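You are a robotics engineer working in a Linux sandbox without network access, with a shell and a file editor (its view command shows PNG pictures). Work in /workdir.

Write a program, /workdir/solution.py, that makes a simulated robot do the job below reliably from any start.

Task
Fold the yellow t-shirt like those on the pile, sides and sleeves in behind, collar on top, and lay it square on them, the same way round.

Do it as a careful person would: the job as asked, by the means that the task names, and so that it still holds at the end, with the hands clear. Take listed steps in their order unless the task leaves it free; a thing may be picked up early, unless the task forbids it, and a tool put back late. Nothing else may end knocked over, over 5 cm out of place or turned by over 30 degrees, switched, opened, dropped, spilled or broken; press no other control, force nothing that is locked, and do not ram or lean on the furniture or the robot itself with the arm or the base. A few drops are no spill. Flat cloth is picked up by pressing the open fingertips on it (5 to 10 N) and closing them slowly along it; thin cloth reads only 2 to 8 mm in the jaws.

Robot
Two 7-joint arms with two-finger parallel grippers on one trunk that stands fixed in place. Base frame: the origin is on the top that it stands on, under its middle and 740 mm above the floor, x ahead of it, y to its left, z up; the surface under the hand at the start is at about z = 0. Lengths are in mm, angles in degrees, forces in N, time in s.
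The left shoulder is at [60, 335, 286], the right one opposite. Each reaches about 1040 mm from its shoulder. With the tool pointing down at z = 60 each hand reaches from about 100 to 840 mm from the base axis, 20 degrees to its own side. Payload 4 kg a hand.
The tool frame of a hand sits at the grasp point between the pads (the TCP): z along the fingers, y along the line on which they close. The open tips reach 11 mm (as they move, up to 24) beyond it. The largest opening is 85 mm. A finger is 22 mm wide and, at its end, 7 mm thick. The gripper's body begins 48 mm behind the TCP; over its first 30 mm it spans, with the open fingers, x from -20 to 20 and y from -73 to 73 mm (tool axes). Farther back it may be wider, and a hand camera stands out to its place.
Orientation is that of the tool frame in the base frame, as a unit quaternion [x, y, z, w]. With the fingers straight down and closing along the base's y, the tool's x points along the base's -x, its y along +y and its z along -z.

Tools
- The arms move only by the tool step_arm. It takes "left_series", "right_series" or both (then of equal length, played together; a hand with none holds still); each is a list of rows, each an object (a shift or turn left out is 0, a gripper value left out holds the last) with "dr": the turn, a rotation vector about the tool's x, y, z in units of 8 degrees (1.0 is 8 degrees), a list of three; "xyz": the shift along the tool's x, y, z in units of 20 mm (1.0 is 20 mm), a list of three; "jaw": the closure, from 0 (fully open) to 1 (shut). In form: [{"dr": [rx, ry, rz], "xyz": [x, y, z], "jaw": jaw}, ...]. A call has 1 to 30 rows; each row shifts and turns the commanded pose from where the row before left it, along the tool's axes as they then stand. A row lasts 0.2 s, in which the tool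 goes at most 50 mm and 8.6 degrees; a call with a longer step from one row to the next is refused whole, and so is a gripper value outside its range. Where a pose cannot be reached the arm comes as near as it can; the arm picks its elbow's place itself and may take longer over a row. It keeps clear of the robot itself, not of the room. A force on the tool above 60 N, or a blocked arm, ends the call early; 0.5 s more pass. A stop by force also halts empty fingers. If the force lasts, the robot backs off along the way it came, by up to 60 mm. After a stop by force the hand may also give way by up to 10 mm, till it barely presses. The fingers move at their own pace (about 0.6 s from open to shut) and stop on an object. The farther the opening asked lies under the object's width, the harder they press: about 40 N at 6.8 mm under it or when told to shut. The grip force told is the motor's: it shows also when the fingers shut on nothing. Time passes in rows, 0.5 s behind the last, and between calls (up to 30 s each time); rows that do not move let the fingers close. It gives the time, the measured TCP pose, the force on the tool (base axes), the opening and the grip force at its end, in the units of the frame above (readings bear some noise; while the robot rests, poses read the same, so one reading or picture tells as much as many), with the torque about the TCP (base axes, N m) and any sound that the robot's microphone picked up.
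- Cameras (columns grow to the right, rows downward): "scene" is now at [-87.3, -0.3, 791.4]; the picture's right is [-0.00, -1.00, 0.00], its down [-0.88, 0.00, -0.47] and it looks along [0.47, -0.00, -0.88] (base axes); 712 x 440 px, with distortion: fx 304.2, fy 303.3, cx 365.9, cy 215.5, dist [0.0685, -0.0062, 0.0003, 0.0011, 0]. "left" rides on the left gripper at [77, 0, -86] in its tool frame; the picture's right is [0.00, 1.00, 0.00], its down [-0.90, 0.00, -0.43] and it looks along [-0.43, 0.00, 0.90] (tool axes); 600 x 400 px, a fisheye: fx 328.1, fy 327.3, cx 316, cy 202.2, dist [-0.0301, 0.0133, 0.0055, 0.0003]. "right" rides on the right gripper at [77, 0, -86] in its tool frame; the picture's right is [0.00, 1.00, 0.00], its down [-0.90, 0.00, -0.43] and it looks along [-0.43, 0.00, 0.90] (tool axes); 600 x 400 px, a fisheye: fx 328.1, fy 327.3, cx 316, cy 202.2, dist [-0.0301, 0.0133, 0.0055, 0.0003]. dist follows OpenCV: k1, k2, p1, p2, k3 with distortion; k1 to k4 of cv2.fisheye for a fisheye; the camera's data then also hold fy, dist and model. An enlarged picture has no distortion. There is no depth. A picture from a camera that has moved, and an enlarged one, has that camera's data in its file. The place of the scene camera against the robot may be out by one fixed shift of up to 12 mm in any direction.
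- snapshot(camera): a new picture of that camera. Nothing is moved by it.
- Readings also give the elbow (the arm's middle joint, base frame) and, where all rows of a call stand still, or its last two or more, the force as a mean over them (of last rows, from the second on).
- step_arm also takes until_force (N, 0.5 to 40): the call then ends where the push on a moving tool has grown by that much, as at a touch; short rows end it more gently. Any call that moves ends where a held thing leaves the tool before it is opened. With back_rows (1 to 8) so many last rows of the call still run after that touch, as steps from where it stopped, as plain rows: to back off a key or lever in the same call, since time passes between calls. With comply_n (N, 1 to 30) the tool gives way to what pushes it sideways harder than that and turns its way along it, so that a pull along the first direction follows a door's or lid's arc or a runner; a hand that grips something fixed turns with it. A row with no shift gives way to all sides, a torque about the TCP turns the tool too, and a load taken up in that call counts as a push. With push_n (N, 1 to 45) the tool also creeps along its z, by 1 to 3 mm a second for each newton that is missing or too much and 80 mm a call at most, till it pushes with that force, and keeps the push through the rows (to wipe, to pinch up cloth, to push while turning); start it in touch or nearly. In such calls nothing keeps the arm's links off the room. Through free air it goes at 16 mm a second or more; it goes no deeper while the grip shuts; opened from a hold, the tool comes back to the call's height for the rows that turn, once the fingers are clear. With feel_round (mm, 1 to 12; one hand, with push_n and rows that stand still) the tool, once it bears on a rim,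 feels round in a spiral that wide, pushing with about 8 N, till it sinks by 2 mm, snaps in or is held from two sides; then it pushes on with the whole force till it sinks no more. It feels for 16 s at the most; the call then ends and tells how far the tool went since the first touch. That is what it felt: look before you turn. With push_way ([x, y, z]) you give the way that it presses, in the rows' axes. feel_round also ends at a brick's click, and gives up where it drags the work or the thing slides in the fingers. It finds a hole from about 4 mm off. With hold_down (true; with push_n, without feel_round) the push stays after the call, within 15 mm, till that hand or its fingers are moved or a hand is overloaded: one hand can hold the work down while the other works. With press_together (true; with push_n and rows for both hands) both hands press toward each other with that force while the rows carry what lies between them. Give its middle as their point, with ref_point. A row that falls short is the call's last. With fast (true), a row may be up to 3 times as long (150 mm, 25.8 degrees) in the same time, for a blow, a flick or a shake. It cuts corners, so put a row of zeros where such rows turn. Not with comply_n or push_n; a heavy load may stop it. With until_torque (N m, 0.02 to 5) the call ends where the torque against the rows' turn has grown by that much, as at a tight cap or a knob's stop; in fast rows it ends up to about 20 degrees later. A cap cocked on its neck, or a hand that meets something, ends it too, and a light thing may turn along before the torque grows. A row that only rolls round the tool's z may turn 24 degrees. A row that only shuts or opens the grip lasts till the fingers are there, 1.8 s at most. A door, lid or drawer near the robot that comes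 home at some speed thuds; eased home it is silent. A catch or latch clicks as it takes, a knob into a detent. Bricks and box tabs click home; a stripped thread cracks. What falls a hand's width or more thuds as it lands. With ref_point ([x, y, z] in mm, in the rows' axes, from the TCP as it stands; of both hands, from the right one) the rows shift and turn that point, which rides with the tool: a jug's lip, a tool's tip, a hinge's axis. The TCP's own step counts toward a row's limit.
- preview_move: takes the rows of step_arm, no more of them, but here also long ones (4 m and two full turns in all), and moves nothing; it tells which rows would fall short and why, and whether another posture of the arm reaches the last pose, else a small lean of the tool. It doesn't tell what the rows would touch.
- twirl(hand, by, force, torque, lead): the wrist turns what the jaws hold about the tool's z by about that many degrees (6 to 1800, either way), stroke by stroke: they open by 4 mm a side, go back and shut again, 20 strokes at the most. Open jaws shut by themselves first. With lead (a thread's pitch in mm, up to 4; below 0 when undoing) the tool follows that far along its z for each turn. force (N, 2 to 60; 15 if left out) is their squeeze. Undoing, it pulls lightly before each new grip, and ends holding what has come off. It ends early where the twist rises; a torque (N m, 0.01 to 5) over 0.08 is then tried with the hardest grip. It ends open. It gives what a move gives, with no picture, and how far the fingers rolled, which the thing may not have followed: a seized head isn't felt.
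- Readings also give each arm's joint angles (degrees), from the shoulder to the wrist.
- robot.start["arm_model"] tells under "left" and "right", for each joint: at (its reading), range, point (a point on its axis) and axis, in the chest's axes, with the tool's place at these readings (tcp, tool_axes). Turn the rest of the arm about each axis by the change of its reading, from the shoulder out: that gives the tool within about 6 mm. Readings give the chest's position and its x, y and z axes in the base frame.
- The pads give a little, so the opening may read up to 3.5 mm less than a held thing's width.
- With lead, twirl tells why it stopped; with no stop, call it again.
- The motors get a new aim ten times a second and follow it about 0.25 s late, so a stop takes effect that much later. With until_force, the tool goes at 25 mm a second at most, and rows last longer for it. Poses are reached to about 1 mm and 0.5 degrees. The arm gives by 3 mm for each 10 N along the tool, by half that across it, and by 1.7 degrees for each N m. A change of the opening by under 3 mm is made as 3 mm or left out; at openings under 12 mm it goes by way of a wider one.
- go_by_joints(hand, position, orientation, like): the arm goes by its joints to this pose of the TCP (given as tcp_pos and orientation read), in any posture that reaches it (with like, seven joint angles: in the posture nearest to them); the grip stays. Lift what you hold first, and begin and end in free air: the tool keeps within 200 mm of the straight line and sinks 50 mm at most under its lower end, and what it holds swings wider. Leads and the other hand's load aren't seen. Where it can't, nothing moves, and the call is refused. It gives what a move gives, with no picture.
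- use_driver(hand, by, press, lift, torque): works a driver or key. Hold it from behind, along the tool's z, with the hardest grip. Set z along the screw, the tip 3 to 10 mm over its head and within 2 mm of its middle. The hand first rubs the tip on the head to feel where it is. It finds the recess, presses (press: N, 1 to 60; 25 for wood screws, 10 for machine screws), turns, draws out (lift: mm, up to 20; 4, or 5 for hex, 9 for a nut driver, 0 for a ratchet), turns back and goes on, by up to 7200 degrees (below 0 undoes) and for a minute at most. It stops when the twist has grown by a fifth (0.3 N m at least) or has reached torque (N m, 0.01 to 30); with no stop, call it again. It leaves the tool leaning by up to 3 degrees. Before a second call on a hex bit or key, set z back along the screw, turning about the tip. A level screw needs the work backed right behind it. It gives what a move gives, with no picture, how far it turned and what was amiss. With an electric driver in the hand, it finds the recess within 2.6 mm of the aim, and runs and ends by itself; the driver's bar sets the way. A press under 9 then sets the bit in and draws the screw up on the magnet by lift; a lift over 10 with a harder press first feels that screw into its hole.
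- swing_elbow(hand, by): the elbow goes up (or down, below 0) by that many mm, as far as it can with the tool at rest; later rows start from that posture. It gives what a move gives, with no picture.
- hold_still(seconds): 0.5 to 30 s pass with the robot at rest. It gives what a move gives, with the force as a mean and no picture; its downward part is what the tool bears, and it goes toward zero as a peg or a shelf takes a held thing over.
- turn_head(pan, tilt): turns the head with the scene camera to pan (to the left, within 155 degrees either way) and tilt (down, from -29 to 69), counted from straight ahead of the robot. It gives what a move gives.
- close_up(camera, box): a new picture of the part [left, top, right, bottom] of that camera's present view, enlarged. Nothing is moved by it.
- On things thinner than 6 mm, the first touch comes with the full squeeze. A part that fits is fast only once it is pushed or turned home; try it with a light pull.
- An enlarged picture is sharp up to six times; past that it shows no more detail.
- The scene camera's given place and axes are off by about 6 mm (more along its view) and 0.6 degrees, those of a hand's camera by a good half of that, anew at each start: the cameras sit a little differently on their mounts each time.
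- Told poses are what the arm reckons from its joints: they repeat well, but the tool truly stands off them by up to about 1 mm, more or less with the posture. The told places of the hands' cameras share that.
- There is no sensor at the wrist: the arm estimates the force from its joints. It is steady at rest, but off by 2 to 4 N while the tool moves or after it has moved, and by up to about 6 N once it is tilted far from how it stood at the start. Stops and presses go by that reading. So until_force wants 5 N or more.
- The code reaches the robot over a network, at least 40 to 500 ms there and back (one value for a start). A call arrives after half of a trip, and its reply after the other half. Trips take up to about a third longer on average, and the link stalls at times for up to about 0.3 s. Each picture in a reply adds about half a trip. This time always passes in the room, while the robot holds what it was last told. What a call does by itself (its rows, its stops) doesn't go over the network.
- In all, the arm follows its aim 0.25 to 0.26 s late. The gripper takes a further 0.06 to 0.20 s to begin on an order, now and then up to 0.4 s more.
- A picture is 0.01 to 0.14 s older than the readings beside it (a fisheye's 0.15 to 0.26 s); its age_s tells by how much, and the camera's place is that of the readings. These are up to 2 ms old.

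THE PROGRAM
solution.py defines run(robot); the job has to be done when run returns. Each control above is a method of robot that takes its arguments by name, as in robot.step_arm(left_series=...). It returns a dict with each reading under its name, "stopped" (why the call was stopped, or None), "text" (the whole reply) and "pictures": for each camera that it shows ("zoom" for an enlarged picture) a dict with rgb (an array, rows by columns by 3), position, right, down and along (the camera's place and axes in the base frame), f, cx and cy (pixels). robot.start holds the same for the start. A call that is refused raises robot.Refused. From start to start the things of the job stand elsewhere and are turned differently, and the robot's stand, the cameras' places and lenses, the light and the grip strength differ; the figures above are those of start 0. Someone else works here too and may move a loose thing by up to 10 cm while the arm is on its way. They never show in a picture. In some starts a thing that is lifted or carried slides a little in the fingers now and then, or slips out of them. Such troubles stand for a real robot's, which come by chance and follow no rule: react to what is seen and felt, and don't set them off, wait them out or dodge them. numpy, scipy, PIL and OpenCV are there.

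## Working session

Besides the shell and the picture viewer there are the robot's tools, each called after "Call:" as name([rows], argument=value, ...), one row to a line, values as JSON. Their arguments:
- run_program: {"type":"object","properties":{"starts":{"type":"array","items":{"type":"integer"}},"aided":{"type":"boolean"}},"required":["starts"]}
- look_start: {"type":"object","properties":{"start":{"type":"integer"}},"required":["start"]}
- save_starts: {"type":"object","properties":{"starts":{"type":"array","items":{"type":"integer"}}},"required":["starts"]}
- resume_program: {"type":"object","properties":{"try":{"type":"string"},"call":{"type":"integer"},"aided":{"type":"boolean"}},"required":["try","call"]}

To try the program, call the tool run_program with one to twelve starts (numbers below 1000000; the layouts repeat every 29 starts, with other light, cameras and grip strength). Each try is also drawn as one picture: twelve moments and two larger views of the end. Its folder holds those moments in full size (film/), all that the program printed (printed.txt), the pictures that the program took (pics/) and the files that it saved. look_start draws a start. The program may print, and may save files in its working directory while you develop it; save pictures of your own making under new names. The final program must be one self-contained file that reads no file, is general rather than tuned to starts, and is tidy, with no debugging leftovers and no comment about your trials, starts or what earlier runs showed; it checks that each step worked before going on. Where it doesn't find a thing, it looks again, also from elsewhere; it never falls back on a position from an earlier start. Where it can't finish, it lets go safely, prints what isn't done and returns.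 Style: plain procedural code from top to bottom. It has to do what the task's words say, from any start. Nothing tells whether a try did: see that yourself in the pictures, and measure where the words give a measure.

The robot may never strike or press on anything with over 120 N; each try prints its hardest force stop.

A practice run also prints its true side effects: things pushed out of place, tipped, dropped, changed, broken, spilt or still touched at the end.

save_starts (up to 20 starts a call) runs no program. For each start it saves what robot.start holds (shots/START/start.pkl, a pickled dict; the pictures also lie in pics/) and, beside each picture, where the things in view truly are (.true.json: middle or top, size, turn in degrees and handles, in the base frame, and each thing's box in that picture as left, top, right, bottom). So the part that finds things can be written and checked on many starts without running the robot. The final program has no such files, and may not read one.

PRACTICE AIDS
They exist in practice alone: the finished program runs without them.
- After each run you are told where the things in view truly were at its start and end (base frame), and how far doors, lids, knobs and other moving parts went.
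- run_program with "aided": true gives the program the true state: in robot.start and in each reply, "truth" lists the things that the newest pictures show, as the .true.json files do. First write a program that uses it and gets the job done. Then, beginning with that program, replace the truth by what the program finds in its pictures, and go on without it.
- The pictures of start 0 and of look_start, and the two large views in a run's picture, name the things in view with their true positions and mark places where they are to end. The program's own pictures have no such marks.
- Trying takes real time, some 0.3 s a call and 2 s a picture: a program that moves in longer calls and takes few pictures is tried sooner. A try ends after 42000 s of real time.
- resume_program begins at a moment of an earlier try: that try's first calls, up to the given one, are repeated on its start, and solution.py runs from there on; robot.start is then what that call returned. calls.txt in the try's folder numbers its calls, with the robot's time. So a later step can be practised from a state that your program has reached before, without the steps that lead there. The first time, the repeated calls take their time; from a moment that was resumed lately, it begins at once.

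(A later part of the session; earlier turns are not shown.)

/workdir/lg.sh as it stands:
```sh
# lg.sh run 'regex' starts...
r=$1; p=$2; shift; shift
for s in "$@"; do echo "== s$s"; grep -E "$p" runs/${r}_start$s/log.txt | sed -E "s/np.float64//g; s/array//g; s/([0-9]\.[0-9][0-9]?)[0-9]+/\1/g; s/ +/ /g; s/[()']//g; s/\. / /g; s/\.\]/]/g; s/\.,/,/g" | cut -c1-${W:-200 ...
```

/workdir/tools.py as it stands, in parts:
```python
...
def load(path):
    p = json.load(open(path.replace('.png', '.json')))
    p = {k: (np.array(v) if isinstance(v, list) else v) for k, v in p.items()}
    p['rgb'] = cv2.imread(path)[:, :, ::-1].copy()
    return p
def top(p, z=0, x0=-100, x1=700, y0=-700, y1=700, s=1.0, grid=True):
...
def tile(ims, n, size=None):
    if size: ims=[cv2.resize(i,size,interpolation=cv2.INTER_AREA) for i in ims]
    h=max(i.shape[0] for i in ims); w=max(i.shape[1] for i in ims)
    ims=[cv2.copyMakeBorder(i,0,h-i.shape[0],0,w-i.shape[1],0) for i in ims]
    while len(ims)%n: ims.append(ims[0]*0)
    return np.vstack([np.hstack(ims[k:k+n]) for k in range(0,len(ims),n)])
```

Call:
run_program(starts=[53,54,55,56,57,58,59,60,61,62,63,65], aided=false)

```text
start 53: the program ran to its end; ended at 236 s after 111 calls; force stops 0; side effects: none; picture: runs/014_start53/film.png
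truly, at the start (base frame, mm): yellow t-shirt middle [247.0, 50.0, 26.0], its own corners (two of the hem, then the upper outer ends) [[230.0, 56.0, 1.0], [265.0, -1.0, 1.0], [287.0, -36.0, 5.0], [180.0, 122.0, 1.0]], the middle of its top edge [250.0, -65.0, 1.0], 24% lying open; folded red t-shirt middle [345.0, -381.0, 31.0], turned 91.0 degrees; folded teal t-shirt middle [335.0, -385.0, 10.0], turned 89.0 degrees
truly, at the end (base frame, mm): yellow t-shirt middle [360.0, -378.0, 57.0], its own corners (two of the hem, then the upper outer ends) [[281.0, -426.0, 56.0], [297.0, -352.0, 50.0], [297.0, -311.0, 52.0], [295.0, -420.0, 53.0]], the middle of its top edge [237.0, -379.0, 43.0], 28% lying open; folded red t-shirt middle [345.0, -381.0, 31.0], turned 91.0 degrees; folded teal t-shirt middle [335.0, -385.0, 10.0], turned 89.0 degrees
Done: the yellow shirt lies folded on the pile, collar up.

start 54: the program ran to its end; ended at 402 s after 169 calls; force stops 0; side effects: none; picture: runs/014_start54/film.png
truly, at the start (base frame, mm): yellow t-shirt middle [206.0, 112.0, 26.0], its own corners (two of the hem, then the upper outer ends) [[187.0, 116.0, 1.0], [229.0, 64.0, 1.0], [255.0, 31.0, 5.0], [130.0, 176.0, 1.0]], the middle of its top edge [222.0, -2.0, 1.0], 24% lying open; folded red t-shirt middle [295.0, -331.0, 31.0], turned 91.0 degrees; folded teal t-shirt middle [285.0, -335.0, 10.0], turned 89.0 degrees
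truly, at the end (base frame, mm): yellow t-shirt middle [299.0, -333.0, 56.0], its own corners (two of the hem, then the upper outer ends) [[248.0, -438.0, 26.0], [242.0, -301.0, 47.0], [227.0, -284.0, 48.0], [230.0, -407.0, 44.0]], the middle of its top edge [174.0, -321.0, 30.0], 31% lying open; folded red t-shirt middle [295.0, -331.0, 31.0], turned 91.0 degrees; folded teal t-shirt middle [285.0, -335.0, 10.0], turned 89.0 degrees
Done: the yellow shirt lies folded on the pile, collar up.

start 55: the program ran to its end; ended at 903 s after 387 calls; force stops 0; side effects: none; picture: runs/014_start55/film.png
truly, at the start (base frame, mm): yellow t-shirt middle [192.0, -84.0, 26.0], its own corners (two of the hem, then the upper outer ends) [[173.0, -81.0, 1.0], [218.0, -130.0, 1.0], [247.0, -161.0, 5.0], [112.0, -26.0, 1.0]], the middle of its top edge [216.0, -196.0, 1.0], 24% lying open; folded red t-shirt middle [295.0, -431.0, 31.0], turned 91.0 degrees; folded teal t-shirt middle [285.0, -435.0, 10.0], turned 89.0 degrees
truly, at the end (base frame, mm): yellow t-shirt middle [238.0, -57.0, 6.0], its own corners (two of the hem, then the upper outer ends) [[157.0, -264.0, 12.0], [303.0, -115.0, 15.0], [136.0, 192.0, 9.0], [456.0, -155.0, 7.0]], the middle of its top edge [342.0, 82.0, 2.0], 67% lying open; folded red t-shirt middle [291.0, -431.0, 31.0], turned 93.0 degrees; folded teal t-shirt middle [280.0, -436.0, 10.0], turned 90.0 degrees
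Trouble in confirming that it lies neatly there: spoiled at pile
Trouble in spreading the shirt out: the fingers did not catch the cloth
Trouble in laying it on the pile: the pile is not to be seen
Trouble in spreading the shirt out: a hand fell short of its aim
Not done: spreading the shirt out, folding its left side in, folding its right side in, folding its hem up, laying it on the pile, confirming that it lies neatly there.

start 56: the program ran to its end; ended at 238 s after 111 calls; force stops 0; side effects: none; picture: runs/014_start56/film.png
truly, at the start (base frame, mm): yellow t-shirt middle [203.0, 83.0, 26.0], its own corners (two of the hem, then the upper outer ends) [[186.0, 93.0, 1.0], [210.0, 30.0, 1.0], [225.0, -9.0, 5.0], [150.0, 167.0, 1.0]], the middle of its top edge [184.0, -30.0, 1.0], 24% lying open; folded red t-shirt middle [295.0, -331.0, 31.0], turned 91.0 degrees; folded teal t-shirt middle [285.0, -335.0, 10.0], turned 89.0 degrees
truly, at the end (base frame, mm): yellow t-shirt middle [311.0, -336.0, 55.0], its own corners (two of the hem, then the upper outer ends) [[237.0, -351.0, 53.0], [242.0, -305.0, 49.0], [252.0, -335.0, 59.0], [249.0, -383.0, 45.0]], the middle of its top edge [185.0, -336.0, 43.0], 30% lying open; folded red t-shirt middle [295.0, -331.0, 31.0], turned 91.0 degrees; folded teal t-shirt middle [285.0, -335.0, 10.0], turned 89.0 degrees
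Done: the yellow shirt lies folded on the pile, collar up.

start 57: the program ran to its end; ended at 401 s after 167 calls; force stops 0; side effects: none; picture: runs/014_start57/film.png
truly, at the start (base frame, mm): yellow t-shirt middle [195.0, 109.0, 26.0], its own corners (two of the hem, then the upper outer ends) [[178.0, 117.0, 1.0], [210.0, 58.0, 1.0], [230.0, 21.0, 5.0], [132.0, 185.0, 1.0]], the middle of its top edge [191.0, -6.0, 1.0], 24% lying open; folded red t-shirt middle [295.0, -331.0, 31.0], turned 91.0 degrees; folded teal t-shirt middle [285.0, -335.0, 10.0], turned 89.0 degrees
truly, at the end (base frame, mm): yellow t-shirt middle [305.0, -331.0, 55.0], its own corners (two of the hem, then the upper outer ends) [[203.0, -383.0, 47.0], [231.0, -305.0, 58.0], [254.0, -294.0, 54.0], [251.0, -381.0, 51.0]], the middle of its top edge [193.0, -325.0, 43.0], 27% lying open; folded red t-shirt middle [295.0, -331.0, 31.0], turned 91.0 degrees; folded teal t-shirt middle [285.0, -335.0, 10.0], turned 89.0 degrees
Done: the yellow shirt lies folded on the pile, collar up.

start 58: the program ran to its end; ended at 419 s after 198 calls; force stops 0; side effects: none; picture: runs/014_start58/film.png
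truly, at the start (base frame, mm): yellow t-shirt middle [316.0, -21.0, 26.0], its own corners (two of the hem, then the upper outer ends) [[299.0, -13.0, 1.0], [329.0, -72.0, 1.0], [348.0, -110.0, 5.0], [255.0, 57.0, 1.0]], the middle of its top edge [309.0, -135.0, 1.0], 24% lying open; folded red t-shirt middle [345.0, -381.0, 31.0], turned 91.0 degrees; folded teal t-shirt middle [335.0, -385.0, 10.0], turned 89.0 degrees
truly, at the end (base frame, mm): yellow t-shirt middle [361.0, -381.0, 57.0], its own corners (two of the hem, then the upper outer ends) [[280.0, -416.0, 49.0], [311.0, -345.0, 58.0], [299.0, -310.0, 45.0], [304.0, -440.0, 57.0]], the middle of its top edge [235.0, -378.0, 43.0], 29% lying open; folded red t-shirt middle [345.0, -381.0, 31.0], turned 91.0 degrees; folded teal t-shirt middle [335.0, -385.0, 10.0], turned 89.0 degrees
Done: the yellow shirt lies folded on the pile, collar up.

start 59: the program ran to its end; ended at 123 s after 65 calls; force stops 0; side effects: none; picture: runs/014_start59/film.png
truly, at the start (base frame, mm): yellow t-shirt middle [212.0, 24.0, 26.0], its own corners (two of the hem, then the upper outer ends) [[193.0, 25.0, 1.0], [243.0, -19.0, 1.0], [275.0, -47.0, 5.0], [127.0, 74.0, 1.0]], the middle of its top edge [248.0, -85.0, 1.0], 24% lying open; folded red t-shirt middle [345.0, -331.0, 31.0], turned 91.0 degrees
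truly, at the end (base frame, mm): yellow t-shirt middle [212.0, 24.0, 26.0], its own corners (two of the hem, then the upper outer ends) [[193.0, 25.0, 1.0], [243.0, -19.0, 1.0], [275.0, -47.0, 5.0], [127.0, 74.0, 1.0]], the middle of its top edge [248.0, -85.0, 1.0], 24% lying open; folded red t-shirt middle [345.0, -331.0, 31.0], turned 91.0 degrees; folded teal t-shirt middle [335.0, -335.0, 10.0], turned 89.0 degrees
Trouble in spreading the shirt out: the shirt is not where it was seen
Trouble in spreading the shirt out: the shirt is not where it was seen
Trouble in spreading the shirt out: the shirt is not where it was seen
Trouble in spreading the shirt out: the shirt is not where it was seen
Trouble in spreading the shirt out: the shirt is not where it was seen
Trouble in spreading the shirt out: the shirt is not where it was seen
Not done: spreading the shirt out, folding its left side in, folding its right side in, folding its hem up, laying it on the pile, confirming that it lies neatly there.

start 60: the program ran to its end; ended at 237 s after 111 calls; force stops 0; side effects: none; picture: runs/014_start60/film.png
truly, at the start (base frame, mm): yellow t-shirt middle [198.0, -53.0, 26.0], its own corners (two of the hem, then the upper outer ends) [[179.0, -55.0, 1.0], [234.0, -93.0, 1.0], [269.0, -116.0, 5.0], [107.0, -15.0, 1.0]], the middle of its top edge [247.0, -158.0, 1.0], 24% lying open; folded red t-shirt middle [295.0, -431.0, 31.0], turned 91.0 degrees; folded teal t-shirt middle [285.0, -435.0, 10.0], turned 89.0 degrees
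truly, at the end (base frame, mm): yellow t-shirt middle [305.0, -428.0, 57.0], its own corners (two of the hem, then the upper outer ends) [[224.0, -435.0, 53.0], [235.0, -394.0, 57.0], [260.0, -375.0, 58.0], [241.0, -460.0, 53.0]], the middle of its top edge [186.0, -428.0, 43.0], 27% lying open; folded red t-shirt middle [295.0, -431.0, 31.0], turned 91.0 degrees; folded teal t-shirt middle [285.0, -435.0, 10.0], turned 89.0 degrees
Done: the yellow shirt lies folded on the pile, collar up.

start 61: the program ran to its end; ended at 520 s after 228 calls; force stops 0; side effects: none; picture: runs/014_start61/film.png
truly, at the start (base frame, mm): yellow t-shirt middle [279.0, 152.0, 26.0], its own corners (two of the hem, then the upper outer ends) [[263.0, 162.0, 1.0], [285.0, 99.0, 1.0], [300.0, 60.0, 5.0], [228.0, 237.0, 1.0]], the middle of its top edge [258.0, 39.0, 1.0], 24% lying open; folded red t-shirt middle [345.0, -281.0, 31.0], turned 91.0 degrees; folded teal t-shirt middle [335.0, -285.0, 10.0], turned 89.0 degrees
truly, at the end (base frame, mm): yellow t-shirt middle [356.0, -279.0, 57.0], its own corners (two of the hem, then the upper outer ends) [[286.0, -302.0, 46.0], [330.0, -204.0, 51.0], [304.0, -213.0, 43.0], [312.0, -232.0, 43.0]], the middle of its top edge [227.0, -290.0, 40.0], 28% lying open; folded red t-shirt middle [345.0, -281.0, 31.0], turned 91.0 degrees; folded teal t-shirt middle [335.0, -285.0, 10.0], turned 89.0 degrees
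Done: the yellow shirt lies folded on the pile, collar up.

start 62: the program ran to its end; ended at 699 s after 249 calls; force stops 0; side effects: none; picture: runs/014_start62/film.png
truly, at the start (base frame, mm): yellow t-shirt middle [191.0, -75.0, 26.0], its own corners (two of the hem, then the upper outer ends) [[172.0, -71.0, 1.0], [214.0, -123.0, 1.0], [241.0, -156.0, 5.0], [115.0, -12.0, 1.0]], the middle of its top edge [207.0, -189.0, 1.0], 24% lying open; folded red t-shirt middle [295.0, -431.0, 31.0], turned 91.0 degrees; folded teal t-shirt middle [285.0, -435.0, 10.0], turned 89.0 degrees
truly, at the end (base frame, mm): yellow t-shirt middle [246.0, 21.0, 6.0], its own corners (two of the hem, then the upper outer ends) [[162.0, -259.0, 11.0], [418.0, -112.0, 12.0], [352.0, 226.0, 5.0], [352.0, 2.0, 11.0]], the middle of its top edge [184.0, 203.0, 20.0], 62% lying open; folded red t-shirt middle [295.0, -431.0, 31.0], turned 91.0 degrees; folded teal t-shirt middle [285.0, -435.0, 10.0], turned 89.0 degrees
Trouble in spreading the shirt out: a hand fell short of its aim
Trouble in folding its right side in: the last fold does not lie as it should
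Trouble in spreading the shirt out: stopped in row 1 (left hand): the arm was blocked (upper arm on something outside); the commanded pose is now the measured one
Trouble in spreading the shirt out: a hand fell short of its aim
Trouble in spreading the shirt out: a hand fell short of its aim
Not done: spreading the shirt out, folding its left side in, folding its right side in, folding its hem up, laying it on the pile, confirming that it lies neatly there.

start 63: the program ran to its end; ended at 281 s after 111 calls; force stops 0; side effects: none; picture: runs/014_start63/film.png
truly, at the start (base frame, mm): yellow t-shirt middle [238.0, -9.0, 26.0], its own corners (two of the hem, then the upper outer ends) [[223.0, 3.0, 1.0], [236.0, -63.0, 1.0], [244.0, -104.0, 5.0], [200.0, 82.0, 1.0]], the middle of its top edge [199.0, -118.0, 1.0], 23% lying open; folded red t-shirt middle [345.0, -381.0, 31.0], turned 91.0 degrees; folded teal t-shirt middle [335.0, -385.0, 10.0], turned 89.0 degrees
truly, at the end (base frame, mm): yellow t-shirt middle [368.0, -389.0, 57.0], its own corners (two of the hem, then the upper outer ends) [[269.0, -416.0, 50.0], [297.0, -359.0, 50.0], [304.0, -314.0, 54.0], [334.0, -359.0, 67.0]], the middle of its top edge [253.0, -407.0, 47.0], 27% lying open; folded red t-shirt middle [345.0, -381.0, 31.0], turned 91.0 degrees; folded teal t-shirt middle [335.0, -385.0, 10.0], turned 89.0 degrees
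Done: the yellow shirt lies folded on the pile, collar up.

start 65: the program ran to its end; ended at 93 s after 86 calls; force stops 0; side effects: none; picture: runs/014_start65/film.png
truly, at the start (base frame, mm): yellow t-shirt middle [305.0, 137.0, 26.0], its own corners (two of the hem, then the upper outer ends) [[287.0, 143.0, 1.0], [322.0, 86.0, 1.0], [344.0, 51.0, 5.0], [237.0, 209.0, 1.0]], the middle of its top edge [307.0, 22.0, 1.0], 24% lying open; folded red t-shirt middle [345.0, -281.0, 31.0], turned 91.0 degrees; folded teal t-shirt middle [335.0, -285.0, 10.0], turned 89.0 degrees
truly, at the end (base frame, mm): yellow t-shirt middle [305.0, 137.0, 26.0], its own corners (two of the hem, then the upper outer ends) [[287.0, 143.0, 1.0], [322.0, 86.0, 1.0], [344.0, 51.0, 5.0], [237.0, 209.0, 1.0]], the middle of its top edge [307.0, 22.0, 1.0], 24% lying open; folded red t-shirt middle [345.0, -281.0, 31.0], turned 91.0 degrees; folded teal t-shirt middle [335.0, -285.0, 10.0], turned 89.0 degrees
Trouble in spreading the shirt out: the pile is not to be seen
Trouble in spreading the shirt out: the pile is not to be seen
Trouble in spreading the shirt out: the pile is not to be seen
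Trouble in spreading the shirt out: the pile is not to be seen
Trouble in spreading the shirt out: the pile is not to be seen
Trouble in spreading the shirt out: the pile is not to be seen
Not done: spreading the shirt out, folding its left side in, folding its right side in, folding its hem up, laying it on the pile, confirming that it lies neatly there.
```

```bash
cd /workdir; ls runs | tail -26 | tr '\n' ' '; diff solution.py runs/014_start53/solution.py && echo same; W=250 sh lg.sh 014 'pile|register|chosen|TROUBLE' 59 | head -30; W=200 sh lg.sh 014 '.' 65 | head -20
```

```text
011_start7 011_start9 012_start35 012_start37 012_start39 012_start40 012_start42 012_start43 012_start45 012_start46 012_start48 012_start49 012_start50 012_start52 014_start53 014_start54 014_start55 014_start56 014_start57 014_start58 014_start59 014_start60 014_start61 014_start62 014_start63 014_start65 same
== s59
{spoil: pile}
 pile {origin: [ 447 , -341.9], axis: [-1, -0], width: 182.48, length: 213.98}
 pile {origin: [ 447 , -341.7], axis: [-1, -0], width: 182.74, length: 214.04}
chosen ends {left: [174.2, 97.6, 25 , -40.4, -3.8, 3.2], right: [277.3, -84.1, 25 , 136.9, -0 , 0 ]} {left: -90.0, right: 90.0}
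 register left [-7 3] 0.4 0.0
TROUBLE the shirt is not where it was seen
 pile {origin: [ 447.4, -342.1], axis: [-1, -0], width: 182.81, length: 214.36}
chosen ends {left: [295.4, 52.5, 25 , 31.9, -8.5, -5.3], right: [277.4, -84 , 25 , 136.7, -0 , 0 ]} {left: 90.0, right: 90.0}
 register left [-13 5] 0.4 0.0
TROUBLE the shirt is not where it was seen
 pile {origin: [ 447.5, -342.3], axis: [-1, -0], width: 182.99, length: 214.33}
chosen ends {left: [173.6, 97.1, 25 , -38.3, -3.9, 3.1], right: [276.4, -83 , 25 , 136.6, -0 , 0 ]} {left: -90.0, right: 90.0}
 register left [-13 15] 0.4 0.0
TROUBLE the shirt is not where it was seen
 pile {origin: [ 447 , -341.7], axis: [-1, -0], width: 183.23, length: 213.96}
chosen ends {left: [175.6, 98 , 25 , -43.5, -3.6, 3.4], right: [310.2, 30.6, 25 , 8.7, -9.9, -1.5]} {left: -90.0, right: -90.00}
 register left [-36 23] 0.6 0.0
 register right [-41 38] 0.7 0.0
TROUBLE the shirt is not where it was seen
 pile {origin: [ 447.6, -342.4], axis: [-1, -0], width: 183.23, length: 214.23}
chosen ends {left: [175.6, 98 , 25 , -43.3, -3.6, 3.4], right: [275.8, -83.5, 25 , 134.2, -0 , 0 ]} {left: -90.0, right: 90.0}
 register left [-6 2] 0.4 0.0
TROUBLE the shirt is not where it was seen
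 pile {origin: [ 447.5, -342.6], axis: [-1, -0], width: 183.66, length: 214.34}
chosen ends {left: [289.4, 61.1, 25 , 38.3, -0 , -0 ], right: [277.3, -83.1, 25 , 137 , -0 , 0 ]} {left: 90.0, right: 90.0}
 register left [-10 5] 0.4 0.0
TROUBLE the shirt is not where it was seen
== s65
{spoil: None}
 head 0 52
 pile None
 head -25 52
 pile None
 head 25 52
 pile None
 head 0 66
 pile None
 head -45 60
 pile None
TROUBLE the pile is not to be seen
[end] t=23.2 real=64 stop=
 left [470, 270, 260, 0, 0, 0] F [0.1, 0.2, -0.4] gap 85.3 elb [181, 308, 688] J [13, 17, 6, 95, -2, 68, -6]
 right [470, -400, 260, 0, 0, 0] F [1.7, 2.0, 0.4] gap 85.3 elb [184, -346, 688] J [-5, 17, 7, 95, -2, 68, 12]
[clear] t=27.5 real=78 stop=
 left [470, 270, 259, 0, 0, 0] F [-0.6, -0.8, 0.9] gap 50.5 elb [183, 308, 688] J [13, 17, 6, 95, -2, 68, -6]
 right [470, -400, 260, 0, 0, 0] F [0.1, 1.2, 1.1] gap 49.9 elb [184, -346, 688] J [-5, 17, 7, 95, -2, 68, 12]
 head 0 52
```

```bash
cd /workdir; python - <<'E'
from tools import *
ims=[]
for f in sorted(glob.glob('runs/014_start65/pics/*_scene.png'))[:6:2]: ims.append(cv2.imread(f))
fs=sorted(glob.glob('runs/014_start59/pics/*.png')); print([f.split('/')[-1] for f in fs[:14]])
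for k in ('scene','zoom','left'):
    f=[f for f in fs if k in f][1 if k!='zoom' else 0]; ims.append(cv2.imread(f))
cv2.imwrite('v/a.jpg',tile(ims,3,(640,400)),[1,90])
E
```

```text
['000_left.png', '000_right.png', '000_scene.png', '006_scene.png', '007_scene.png', '008_scene.png', '009_zoom.png', '012_scene.png', '013_left.png', '014_scene.png', '019_scene.png', '020_scene.png', '021_zoom.png', '024_scene.png']
```

View /workdir/v/a.jpg

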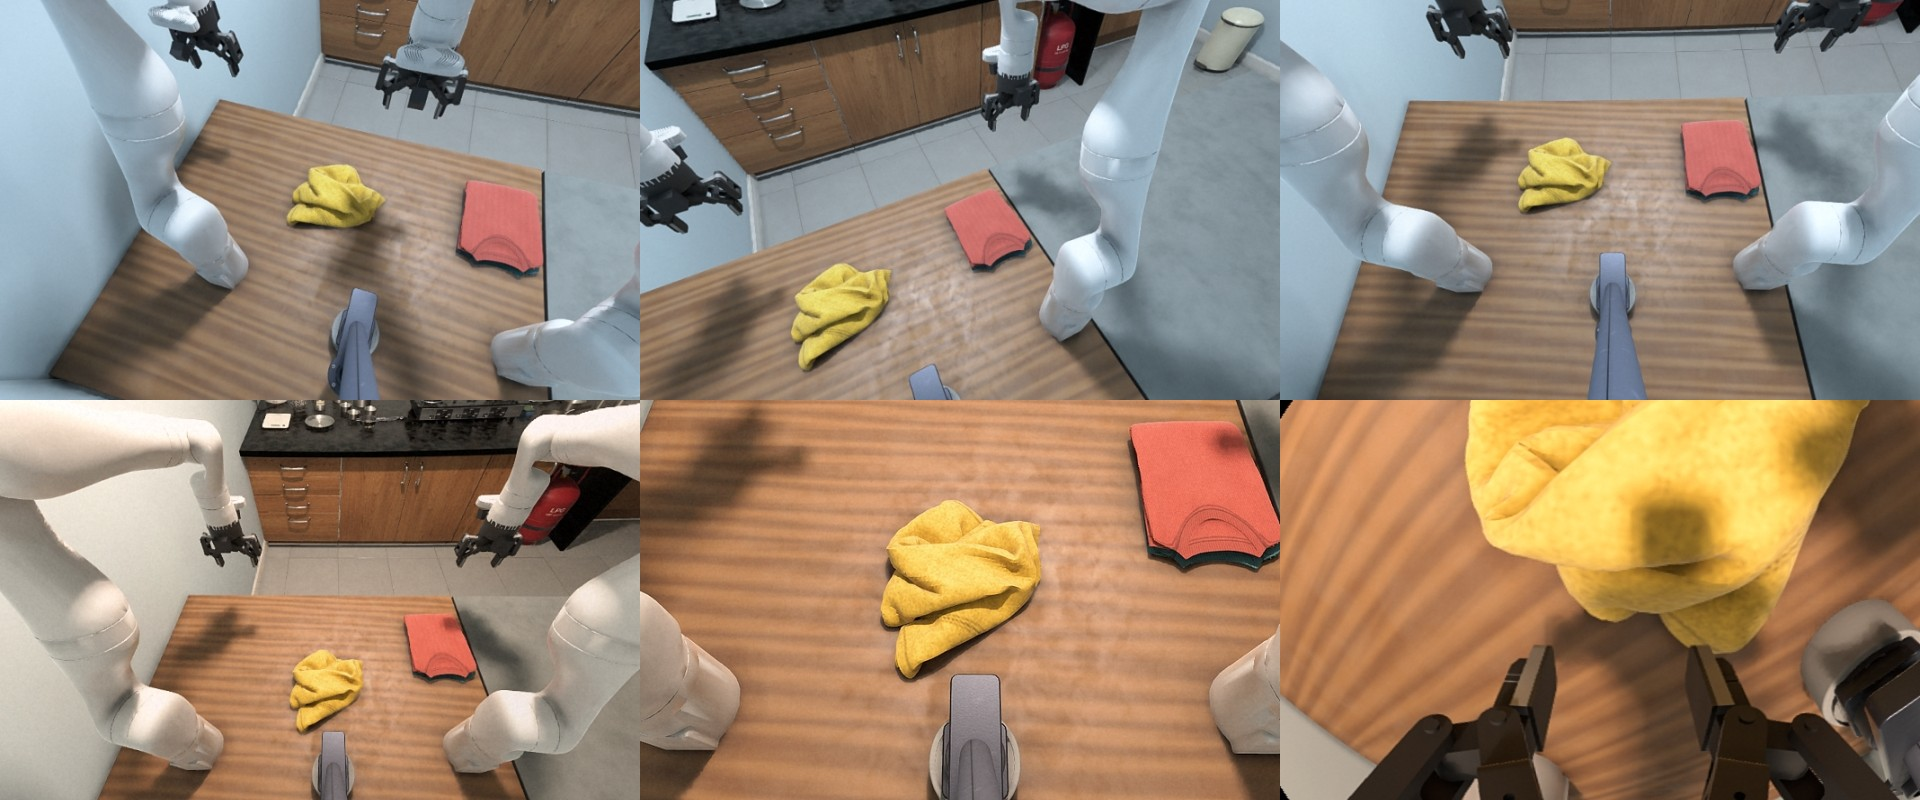

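Call:
save_starts(starts=[100,101,102,103,104,105,106,107,108,109,110,111,112,113,114,115,116,117,118,119])

```text
shots/100: start.pkl, pics/000_scene.true.json, pics/000_right.true.json, pics/000_left.true.json
shots/101: start.pkl, pics/000_scene.true.json, pics/000_right.true.json, pics/000_left.true.json
shots/102: start.pkl, pics/000_scene.true.json, pics/000_right.true.json, pics/000_left.true.json
shots/103: start.pkl, pics/000_scene.true.json, pics/000_right.true.json, pics/000_left.true.json
shots/104: start.pkl, pics/000_scene.true.json, pics/000_right.true.json, pics/000_left.true.json
shots/105: start.pkl, pics/000_scene.true.json, pics/000_right.true.json, pics/000_left.true.json
shots/106: start.pkl, pics/000_scene.true.json, pics/000_right.true.json, pics/000_left.true.json
shots/107: start.pkl, pics/000_scene.true.json, pics/000_right.true.json, pics/000_left.true.json
shots/108: start.pkl, pics/000_scene.true.json, pics/000_right.true.json, pics/000_left.true.json
shots/109: start.pkl, pics/000_scene.true.json, pics/000_right.true.json, pics/000_left.true.json
shots/110: start.pkl, pics/000_scene.true.json, pics/000_right.true.json, pics/000_left.true.json
shots/111: start.pkl, pics/000_scene.true.json, pics/000_right.true.json, pics/000_left.true.json
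shots/112: start.pkl, pics/000_scene.true.json, pics/000_right.true.json, pics/000_left.true.json
shots/113: start.pkl, pics/000_scene.true.json, pics/000_right.true.json, pics/000_left.true.json
shots/114: start.pkl, pics/000_scene.true.json, pics/000_right.true.json, pics/000_left.true.json
shots/115: start.pkl, pics/000_scene.true.json, pics/000_right.true.json, pics/000_left.true.json
shots/116: start.pkl, pics/000_scene.true.json, pics/000_right.true.json, pics/000_left.true.json
shots/117: start.pkl, pics/000_scene.true.json, pics/000_right.true.json, pics/000_left.true.json
shots/118: start.pkl, pics/000_scene.true.json, pics/000_right.true.json, pics/000_left.true.json
shots/119: start.pkl, pics/000_scene.true.json, pics/000_right.true.json, pics/000_left.true.json
```

Call:
save_starts(starts=[120,121,122,123,124,125,126,127,128,129,130,131,132,133,134,135,136,137,138,139])

```text
shots/120: start.pkl, pics/000_scene.true.json, pics/000_right.true.json, pics/000_left.true.json
shots/121: start.pkl, pics/000_scene.true.json, pics/000_right.true.json, pics/000_left.true.json
shots/122: start.pkl, pics/000_scene.true.json, pics/000_right.true.json, pics/000_left.true.json
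shots/123: start.pkl, pics/000_scene.true.json, pics/000_right.true.json, pics/000_left.true.json
shots/124: start.pkl, pics/000_scene.true.json, pics/000_right.true.json, pics/000_left.true.json
shots/125: start.pkl, pics/000_scene.true.json, pics/000_right.true.json, pics/000_left.true.json
shots/126: start.pkl, pics/000_scene.true.json, pics/000_right.true.json, pics/000_left.true.json
shots/127: start.pkl, pics/000_scene.true.json, pics/000_right.true.json, pics/000_left.true.json
shots/128: start.pkl, pics/000_scene.true.json, pics/000_right.true.json, pics/000_left.true.json
shots/129: start.pkl, pics/000_scene.true.json, pics/000_right.true.json, pics/000_left.true.json
shots/130: start.pkl, pics/000_scene.true.json, pics/000_right.true.json, pics/000_left.true.json
shots/131: start.pkl, pics/000_scene.true.json, pics/000_right.true.json, pics/000_left.true.json
shots/132: start.pkl, pics/000_scene.true.json, pics/000_right.true.json, pics/000_left.true.json
shots/133: start.pkl, pics/000_scene.true.json, pics/000_right.true.json, pics/000_left.true.json
shots/134: start.pkl, pics/000_scene.true.json, pics/000_right.true.json, pics/000_left.true.json
shots/135: start.pkl, pics/000_scene.true.json, pics/000_right.true.json, pics/000_left.true.json
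shots/136: start.pkl, pics/000_scene.true.json, pics/000_right.true.json, pics/000_left.true.json
shots/137: start.pkl, pics/000_scene.true.json, pics/000_right.true.json, pics/000_left.true.json
shots/138: start.pkl, pics/000_scene.true.json, pics/000_right.true.json, pics/000_left.true.json
shots/139: start.pkl, pics/000_scene.true.json, pics/000_right.true.json, pics/000_left.true.json
```

Call:
save_starts(starts=[140,141,142,143,144,145,146,147,148,149,150,151,152,153,154,155,156,157,158,159])

```text
shots/140: start.pkl, pics/000_scene.true.json, pics/000_right.true.json, pics/000_left.true.json
shots/141: start.pkl, pics/000_scene.true.json, pics/000_right.true.json, pics/000_left.true.json
shots/142: start.pkl, pics/000_scene.true.json, pics/000_right.true.json, pics/000_left.true.json
shots/143: start.pkl, pics/000_scene.true.json, pics/000_right.true.json, pics/000_left.true.json
shots/144: start.pkl, pics/000_scene.true.json, pics/000_right.true.json, pics/000_left.true.json
shots/145: start.pkl, pics/000_scene.true.json, pics/000_right.true.json, pics/000_left.true.json
shots/146: start.pkl, pics/000_scene.true.json, pics/000_right.true.json, pics/000_left.true.json
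shots/147: start.pkl, pics/000_scene.true.json, pics/000_right.true.json, pics/000_left.true.json
shots/148: start.pkl, pics/000_scene.true.json, pics/000_right.true.json, pics/000_left.true.json
shots/149: start.pkl, pics/000_scene.true.json, pics/000_right.true.json, pics/000_left.true.json
shots/150: start.pkl, pics/000_scene.true.json, pics/000_right.true.json, pics/000_left.true.json
shots/151: start.pkl, pics/000_scene.true.json, pics/000_right.true.json, pics/000_left.true.json
shots/152: start.pkl, pics/000_scene.true.json, pics/000_right.true.json, pics/000_left.true.json
shots/153: start.pkl, pics/000_scene.true.json, pics/000_right.true.json, pics/000_left.true.json
shots/154: start.pkl, pics/000_scene.true.json, pics/000_right.true.json, pics/000_left.true.json
shots/155: start.pkl, pics/000_scene.true.json, pics/000_right.true.json, pics/000_left.true.json
shots/156: start.pkl, pics/000_scene.true.json, pics/000_right.true.json, pics/000_left.true.json
shots/157: start.pkl, pics/000_scene.true.json, pics/000_right.true.json, pics/000_left.true.json
shots/158: start.pkl, pics/000_scene.true.json, pics/000_right.true.json, pics/000_left.true.json
shots/159: start.pkl, pics/000_scene.true.json, pics/000_right.true.json, pics/000_left.true.json
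```

Call:
save_starts(starts=[160,161,162,163,164,165,166,167,168,169,170,171,172,173,174,175,176,177,178,179])

```text
shots/160: start.pkl, pics/000_scene.true.json, pics/000_right.true.json, pics/000_left.true.json
shots/161: start.pkl, pics/000_scene.true.json, pics/000_right.true.json, pics/000_left.true.json
shots/162: start.pkl, pics/000_scene.true.json, pics/000_right.true.json, pics/000_left.true.json
shots/163: start.pkl, pics/000_scene.true.json, pics/000_right.true.json, pics/000_left.true.json
shots/164: start.pkl, pics/000_scene.true.json, pics/000_right.true.json, pics/000_left.true.json
shots/165: start.pkl, pics/000_scene.true.json, pics/000_right.true.json, pics/000_left.true.json
shots/166: start.pkl, pics/000_scene.true.json, pics/000_right.true.json, pics/000_left.true.json
shots/167: start.pkl, pics/000_scene.true.json, pics/000_right.true.json, pics/000_left.true.json
shots/168: start.pkl, pics/000_scene.true.json, pics/000_right.true.json, pics/000_left.true.json
shots/169: start.pkl, pics/000_scene.true.json, pics/000_right.true.json, pics/000_left.true.json
shots/170: start.pkl, pics/000_scene.true.json, pics/000_right.true.json, pics/000_left.true.json
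shots/171: start.pkl, pics/000_scene.true.json, pics/000_right.true.json, pics/000_left.true.json
shots/172: start.pkl, pics/000_scene.true.json, pics/000_right.true.json, pics/000_left.true.json
shots/173: start.pkl, pics/000_scene.true.json, pics/000_right.true.json, pics/000_left.true.json
shots/174: start.pkl, pics/000_scene.true.json, pics/000_right.true.json, pics/000_left.true.json
shots/175: start.pkl, pics/000_scene.true.json, pics/000_right.true.json, pics/000_left.true.json
shots/176: start.pkl, pics/000_scene.true.json, pics/000_right.true.json, pics/000_left.true.json
shots/177: start.pkl, pics/000_scene.true.json, pics/000_right.true.json, pics/000_left.true.json
shots/178: start.pkl, pics/000_scene.true.json, pics/000_right.true.json, pics/000_left.true.json
shots/179: start.pkl, pics/000_scene.true.json, pics/000_right.true.json, pics/000_left.true.json
```

Call:
save_starts(starts=[180,181,182,183,184,185,186,187,188,189,190,191,192,193,194,195,196,197,198,65])

```text
shots/180: start.pkl, pics/000_scene.true.json, pics/000_right.true.json, pics/000_left.true.json
shots/181: start.pkl, pics/000_scene.true.json, pics/000_right.true.json, pics/000_left.true.json
shots/182: start.pkl, pics/000_scene.true.json, pics/000_right.true.json, pics/000_left.true.json
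shots/183: start.pkl, pics/000_scene.true.json, pics/000_right.true.json, pics/000_left.true.json
shots/184: start.pkl, pics/000_scene.true.json, pics/000_right.true.json, pics/000_left.true.json
shots/185: start.pkl, pics/000_scene.true.json, pics/000_right.true.json, pics/000_left.true.json
shots/186: start.pkl, pics/000_scene.true.json, pics/000_right.true.json, pics/000_left.true.json
shots/187: start.pkl, pics/000_scene.true.json, pics/000_right.true.json, pics/000_left.true.json
shots/188: start.pkl, pics/000_scene.true.json, pics/000_right.true.json, pics/000_left.true.json
shots/189: start.pkl, pics/000_scene.true.json, pics/000_right.true.json, pics/000_left.true.json
shots/190: start.pkl, pics/000_scene.true.json, pics/000_right.true.json, pics/000_left.true.json
shots/191: start.pkl, pics/000_scene.true.json, pics/000_right.true.json, pics/000_left.true.json
shots/192: start.pkl, pics/000_scene.true.json, pics/000_right.true.json, pics/000_left.true.json
shots/193: start.pkl, pics/000_scene.true.json, pics/000_right.true.json, pics/000_left.true.json
shots/194: start.pkl, pics/000_scene.true.json, pics/000_right.true.json, pics/000_left.true.json
shots/195: start.pkl, pics/000_scene.true.json, pics/000_right.true.json, pics/000_left.true.json
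shots/196: start.pkl, pics/000_scene.true.json, pics/000_right.true.json, pics/000_left.true.json
shots/197: start.pkl, pics/000_scene.true.json, pics/000_right.true.json, pics/000_left.true.json
shots/198: start.pkl, pics/000_scene.true.json, pics/000_right.true.json, pics/000_left.true.json
shots/65: start.pkl, pics/000_scene.true.json, pics/000_right.true.json, pics/000_left.true.json
```

```bash
cd /workdir; ls shots | wc -l; W=260 sh lg.sh 014 'chosen|seams|TROUBLE|OFF|RAISE|STRAIN|TIGHT|POST|PARK|fit|final|measure' 62 55
```

```text
132
== s62
chosen ends {left: [123.9, 14.4, 25 , -51.9, -9.3, 11.8], right: [ 256 , -175.1, 25 , 139.8, -7.6, 6.5]} {left: -89.99, right: 110.0}
 STRAIN left 20.0
 STRAIN right 17.0
 STRAIN left 20.0
 STRAIN right 17.0
chosen side {left: [ 424.9, 187.9, 25 , -114.6, -0 , -0 ], right: [140.3, 137.6, 25 , -24.6, -9.1, 4.2]} {left: -90.0, right: 90.00}
chosen hem {left: [453.2, 168.3, 25 , -88.6, 0 , -0 ], right: [168.5, 161.2, 25 , -86.1, -0.3, 5 ]} {left: 0.0, right: 2.5}
 seams 25 [-41 -6] [2.1 4.7]
chosen side {left: [ 444.5, 202.1, 25 , -127.6, -0 , -0 ], right: [129.1, 140.3, 25 , -41.3, -7.5, 6.6]} {left: -90.0, right: 90.0}
chosen ends {left: [157.5, 159.1, 25 , -38.4, -11.8, 9.3], right: [ 459.1, -196.3, 25 , 132.8, -0 , 0 ]} {left: -90.0, right: 90.0}
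chosen hem {left: [ 149.6, -254.5, 25 , -36.5, -16.1, 11.9], right: [364.2, -51 , 25 , 133.5, -0 , 0 ]} {left: -170.0, right: 0.0}
 OFF 68 0 None t: 249.9 | left_tcp_pos: [150.4, -253.9, 75.7] | left_orientation: [0.93, -0.30, -0.16, -0.05] | left_wrist_force: [-2.1, 0.0, -0.2] | left_wrist_torque: [0.1, -0.3, -0.1] | left_finger_gap: 40.0 | left_gripper_force: 0.1 | left_joint angles: [7
TROUBLE a hand fell short of its aim
 POST left -3.0
 OFF 98 8 None t: 253.7 | left_tcp_pos: [150.3, -253.6, 104.1] | left_orientation: [0.93, -0.30, -0.16, -0.05] | left_wrist_force: [-0.2, 0.2, 0.7] | left_wrist_torque: [-0.1, -0.1, -0.1] | left_finger_gap: 49.9 | left_gripper_force: 0.1 | left_joint angles: [
 RAISE left
 POST left -5.0
 OFF 17 3 None t: 260.9 | left_tcp_pos: [148.1, -251.9, 146.7] | left_orientation: [0.94, -0.31, -0.10, -0.03] | left_wrist_force: [-1.5, -0.9, -0.2] | left_wrist_torque: [0.1, -0.2, -0.1] | left_finger_gap: 49.9 | left_gripper_force: 0.1 | left_joint angles: 
chosen side {left: [135.2, 175.5, 25 , -0.1, -30 , 0 ], right: [ 149.9, -256.2, 25 , 88.3, -1 , -35 ]} {left: -90.0, right: 89.99}
chosen hem {left: [ 177.7, -232.4, 25 , -41.7, -0 , 0 ], right: [395.4, -27.3, 25 , 133.3, -0 , 0 ]} {left: -175.0, right: 0.0}
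 seams -25 [-18 -41] [0.1 0.5]
chosen side {left: [ 163.6, -120.4, 25 , 20.9, -4.7, -1.8], right: [ 489.4, -125.4, 25 , 145.2, -0 , 0 ]} {left: -89.99, right: 90.0}
chosen side {left: [ 441.1, 168.3, 25 , -114.6, -0 , -0 ], right: [163.5, 135.8, 25 , -64.9, -2.1, 4.5]} {left: -90.0, right: 89.99}
chosen hem {left: [453 , 179.3, 25 , -86.5, 0 , -0 ], right: [163.4, 161.9, 25 , -81.5, -1.5, 9.9]} {left: 0.0, right: 5.0}
 seams 9 [ -8 -30] [2.1 4.9]
measure {origin: [130.4, 2.3], axis: [1 , 0.2], width: 303.25, length: 399.22} wanted 304 bulge 0 [[-150.0, 151.0], [-152.0, 151.0], [-152.0, 153.0], [-155.0, 154.0], [-229.0, 180.0], [-154.0, 171.0]]
measure {origin: [133.4, -36.2], axis: [1 , 0.2], width: 227.47, length: 401.47} wanted 235 bulge 44 [[-114.0, 114.0], [-114.0, 118.0], [-114.0, 114.0], [-113.0, 120.0], [-178.0, 143.0], [-129.0, 157.0]]
TROUBLE the last fold does not lie as it should
chosen ends {left: [ 487.2, 159.8, 25 , -157.3, -0 , -0 ], right: [ 146 , -134.4, 25 , 46.4, -6.9, -7.2]} {left: -90.0, right: 89.99}
chosen hem {left: [ 138.5, -251.4, 25 , -52.6, -6.1, 7.9], right: [ 370.5, -131.2, 25 , 117.4, -0 , 0 ]} {left: -170.00, right: -2.84e-14}
 POST left -16.0
 OFF 626 117 stopped in row 1 left hand: the arm was blocked upper arm on something outside; the commanded pose is now the measured one t: 564.6 | left_tcp_pos: [470.1, 257.0, 259.6] | left_orientation: [1.0, -0.00, -0.00, 0.0] | left_wrist_force: [0.0, 0.7, -
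TROUBLE stopped in row 1 left hand: the arm was blocked upper arm on something outside; the commanded pose is now the measured one
chosen side {left: [131.6, 199.7, 25 , -43.4, -18.2, 17.2], right: [ 138.9, -255.6, 25 , 67.1, -13.6, -32.2]} {left: -90.0, right: 90.0}
chosen hem {left: [ 170.1, -256.3, 25 , -54.6, -0 , 0 ], right: [ 413.2, -113.5, 25 , 120.4, -0 , 0 ]} {left: -175.0, right: 1.42e-14}
 OFF 27 2 None t: 626.4 | left_tcp_pos: [181.6, -233.0, 111.6] | left_orientation: [0.89, -0.4, 0.00, 0.00] | left_wrist_force: [-1.0, -0.9, -0.2] | left_wrist_torque: [0.1, -0.3, -0.0] | left_finger_gap: 40.0 | left_gripper_force: 0.1 | left_joint angles: [71
TROUBLE a hand fell short of its aim
chosen side {left: [160.5, 199.4, 25 , -44.1, -14.4, 13.9], right: [ 174 , -261 , 25 , 57.6, -16.1, -25.3]} {left: -90.00, right: 90.0}
chosen hem {left: [ 167.9, -238.2, 25 , -55.5, -2.8, 4.1], right: [ 401.3, -106.1, 25 , 119.5, -0 , 0 ]} {left: -174.99, right: 2.84e-14}
 OFF 29 3 None t: 686.2 | left_tcp_pos: [180.2, -210.8, 112.1] | left_orientation: [0.89, -0.44, -0.03, -0.0] | left_wrist_force: [0.1, 0.6, -3.0] | left_wrist_torque: [0.1, -0.0, -0.0] | left_finger_gap: 40.3 | left_gripper_force: 0.1 | left_joint angles: [69
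TROUBLE a hand fell short of its aim
== s55
chosen ends {left: [127.6, -12.8, 25 , -53.1, -9 , 12 ], right: [ 271.1, -186.3, 25 , 132.9, -6.8, 7.3]} {left: -90.0, right: 90.0}
 STRAIN left 34.0
 POST left -5.0
 STRAIN right 24.0
 STRAIN left 34.0
 POST left -5.0
 STRAIN right 23.0
 STRAIN left 17.0
 POST left -1.0
chosen side {left: [ 452.2, 174.3, 25 , -113.2, -0 , -0 ], right: [172 , 138.1, 25 , -43.1, 0 , -0 ]} {left: -90.0, right: 90.0}
 STRAIN right 21.0
 STRAIN right 21.0
chosen hem {left: [492.7, 202.1, 25 , -79.6, 0 , -0 ], right: [203.1, 149.1, 25 , -79.6, 0 , -0 ]} {left: 0.0, right: 0.0}
 seams -20 [ 49 -24] [0 4.5]
chosen side {left: [ 476.4, 215.7, 25 , -112.3, -0 , -0 ], right: [131.6, 140.4, 25 , -36.4, -8 , 5.9]} {left: -90.0, right: 89.99}
chosen hem {left: [ 171 , -188.7, 25 , 86.1, 0 , 0 ], right: [ 455.5, -207.9, 25 , 86.1, 0 , 0 ]} {left: -1.42e-14, right: -1.42e-14}
 seams 11 [ 6 17] [3 3.7]
measure {origin: [108.1, 18.9], axis: [ 1 , -0.1], width: 299.41, length: 429.90} wanted 300 bulge 0 [[-145.0, 147.0], [-148.0, 148.0], [-151.0, 149.0], [-149.0, 151.0], [-157.0, 174.0], [-170.0, 200.0]]
measure {origin: [107.1, -24.7], axis: [1, 0], width: 239.02, length: 436.10} wanted 234 bulge 10 [[-108.0, 112.0], [-113.0, 114.0], [-120.0, 119.0], [-122.0, 123.0], [-139.0, 127.0], [-152.0, 129.0]]
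measure {origin: [103.7, 5 ], axis: [1, 0], width: 174.78, length: 439.16} wanted 170 bulge 6 [[-80.0, 78.0], [-81.0, 80.0], [-83.0, 84.0], [-89.0, 87.0], [-89.0, 90.0], [-92.0, 91.0]]
 STRAIN left 28.0
 STRAIN right 22.0
 STRAIN left 25.0
 STRAIN right 24.0
 STRAIN left 18.0
 STRAIN right 19.0
measure {origin: [340 , 11.6], axis: [1 , 0.1], width: 185.09, length: 204.17} wanted 177 bulge 1 [[-93.0, 92.0], [-92.0, 93.0], [-92.0, 93.0], [-68.0, 73.0], None, None]
fit 2.08 False
final 2.09 False [-1.7 4.8 1.9 11.9] True
TROUBLE spoiled at pile
chosen ends {left: [ 201.3, -373.4, 25 , -71.9, 3.1, -9.5], right: [ 407.2, -519.8, 25 , 130.4, -0 , 0 ]} {left: -120.0, right: 90.0}
chosen hem {left: [287.6, 167.7, 25 , 34.7, 0 , 0 ], right: [445.8, -60.4, 25 , 34.7, 0 , 0 ]} {left: -2.13e-14, right: -2.13e-14}
TROUBLE the fingers did not catch the cloth
chosen side {left: [425.3, -77.5, 25 , -4.1, -5 , 0.4], right: [ 317.6, -163 , 25 , 93.2, -0 , 0 ]} {left: 90.0, right: 90.0}
chosen ends {left: [171.6, 81.2, 25 , -37.9, 0 , -0 ], right: [ 502.2, -116.3, 25 , 100.3, -0 , 0 ]} {left: -90.0, right: 90.00}
chosen ends {left: [ 433.5, 72.9, 25 , -135.9, -0 , -0 ], right: [ 130.6, -267.1, 25 , 38.2, -27.5, -21.6]} {left: -90.0, right: 90.0}
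chosen side {left: [ 148.7, -264.5, 25 , 72 , -4.6, -14.3], right: [ 420.3, -178.9, 25 , 136.6, -0 , 0 ]} {left: -90.0, right: 90.0}
chosen ends {left: [158.3, 150.7, 25 , -50 , -9.6, 11.5], right: [ 456.8, -191.6, 25 , 134.6, -0 , 0 ]} {left: -90.0, right: 90.0}
chosen ends {left: [138.1, 191.8, 25 , -55.4, -11.4, 16.5], right: [ 400.2, -193.2, 25 , 132.7, -0 , 0 ]} {left: -90.0, right: 90.0}
chosen side {left: [ 138.3, -278.5, 25 , 57.8, -8 , -12.7], right: [ 443.6, -185.6, 25 , 143.9, -0 , 0 ]} {left: -90.0, right: 90.0}
chosen hem {left: [ 171.1, -183 , 25 , 73.6, 0 , 0 ], right: [ 441.8, -262.7, 25 , 73.6, 0 , 0 ]} {left: 1.42e-14, right: 1.42e-14}
 seams 1 [11 23] [3.9 2.1]
measure {origin: [113, 6], axis: [1 , 0.1], width: 302.48, length: 419.11} wanted 303 bulge 0 [[-147.0, 143.0], [-149.0, 149.0], [-151.0, 151.0], [-154.0, 155.0], [-191.0, 211.0], [-203.0, 234.0]]
measure {origin: [110.8, -32 ], axis: [1 , 0.1], width: 233.50, length: 427.61} wanted 235 bulge 4 [[-112.0, 110.0], [-114.0, 113.0], [-117.0, 118.0], [-121.0, 119.0], [-160.0, 119.0], [-172.0, 120.0]]
measure {origin: [112.7, -9.7], axis: [1 , 0.2], width: 183.45, length: 426.91} wanted 170 bulge 5 [[-82.0, 85.0], [-88.0, 87.0], [-90.0, 90.0], [-92.0, 92.0], [-93.0, 94.0], [-96.0, 96.0]]
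 STRAIN left 23.0
 STRAIN left 25.0
 STRAIN left 20.0
measure {origin: [346.6, 25.4], axis: [1 , 0.2], width: 191.19, length: 207.97} wanted 177 bulge 3 [[-96.0, 95.0], [-94.0, 94.0], [-96.0, 95.0], [59.0, 85.0], None, None]
TROUBLE the pile is not to be seen
chosen side {left: [188.8, -79.2, 25 , 55.2, 2.9, 4.1], right: [351.8, -66.2, 25 , 131.8, -0 , 0 ]} {left: -90.0, right: 90.0}
 TIGHT -1
 TIGHT 7
chosen ends {left: [ 495.7, 178 , 25 , -125.5, -0 , -0 ], right: [158.9, -95.4, 25 , 51.7, -3.1, -3.9]} {left: -89.99, right: 89.99}
chosen hem {left: [ 138.8, -274.8, 25 , -56.8, -5.5, 8.4], right: [ 395.9, -164.7, 25 , 113.2, -0 , 0 ]} {left: -170.0, right: 0.0}
 POST left -31.0
 OFF 73 8 None t: 892.9 | left_tcp_pos: [173.7, -212.0, 122.2] | left_orientation: [0.90, -0.42, -0.06, -0.04] | left_wrist_force: [-0.2, 0.0, 0.0] | left_wrist_torque: [0.1, -0.1, -0.0] | left_finger_gap: 40.3 | left_gripper_force: 0.0 | left_joint angles: [7
TROUBLE a hand fell short of its aim
```

```bash
cd /workdir; cat > seq.py <<'E'
"""seq.py run start [from to] : all looks of a try from above"""
import sys
from tools import *
ims=[]
for s in sys.argv[2].split(','):
    zs=sorted(glob.glob(f'runs/{sys.argv[1]}_start{s}/pics/*_zoom.png'))
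    if len(sys.argv)>3: zs=zs[int(sys.argv[3]):int(sys.argv[4])]
    for z in zs:
        im=top(load(z),z=4,x0=50,x1=620,y0=-400,y1=340,s=.43,grid=False)
        for x in range(100,601,100):
            for y in range(-300,301,100): cv2.drawMarker(im,(int((340-y)*.43),int((620-x)*.43)),(255,255,255),0,6 if y else 10)
        cv2.putText(im,f's{s} '+z[-12:-9],(4,14),0,.5,(255,255,255),1); ims.append(im)
cv2.imwrite('v/a.jpg',tile(ims,6),[1,88])
E
python seq.py 014 62; grep -A3 "blocked" runs/014_start62/log.txt | cut -c1-520 | head -8; grep -B6 "OFF 626" runs/014_start62/log.txt | cut -c1-200 | head -7
```

```text
  OFF 626 117 stopped in row 1 (left hand): the arm was blocked (upper arm on something outside); the commanded pose is now the measured one t: 564.6 | left_tcp_pos: [470.1, 257.0, 259.6] | left_orientation: [1.0, -0.003, -0.002, 0.0] | left_wrist_force: [0.0, 0.7, -1.7] | left_wrist_torque: [-0.07, -0.05, 0.01] | left_finger_gap: 50.5 | left_gripper_force: 0.1 | left_joint angles: [-11.0, 20.0, -28.5, 93.8, 10.0, 68.9, -19.5] | left_elbow: [197.0, 363.0, 682.0] | right_tcp_pos: [470.2, -399.8, 259.4] | right_orien
TROUBLE stopped in row 1 (left hand): the arm was blocked (upper arm on something outside); the commanded pose is now the measured one
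[end] t=564.6 real=7470 stop=stopped in row 1 (left hand): the arm was blocked (upper arm
     left [470, 257, 260, 0, 0, 0] F [0.0, 0.7, -1.7] gap 50.5 elb [197, 363, 682] J [-11, 20, -28, 94, 10, 69, -20]
     right [470, -400, 259, 0, 0, 0] F [-1.1, 1.0, 0.6] gap 50.5 elb [185, -345, 688] J [-4, 17, 8, 95, -2, 68, 13]
[clear] t=572.0 real=7486 stop=
  option ends [119. 209.] [ 131. -271.] 789 True
  option side [120. 211.] [ 132.5 -270.3] 200 True
  option side [ 389.4 -137.2] [330. 205.] 520 False
  option hem [ 132.5 -270.3] [ 389.4 -137.2] 179 False
chosen hem {'left': array([ 138.5, -251.4,   25. ,  -52.6,   -6.1,    7.9]), 'right': array([ 370.5, -131.2,   25. ,  117.4,   -0. ,    0. ])} {'left': np.float64(-170.00000000000003), 'right': np.flo
  POST left -16.0
  OFF 626 117 stopped in row 1 (left hand): the arm was blocked (upper arm on something outside); the commanded pose is now the measured one t: 564.6 | left_tcp_pos: [470.1, 257.0, 259.6] | left_orien
```

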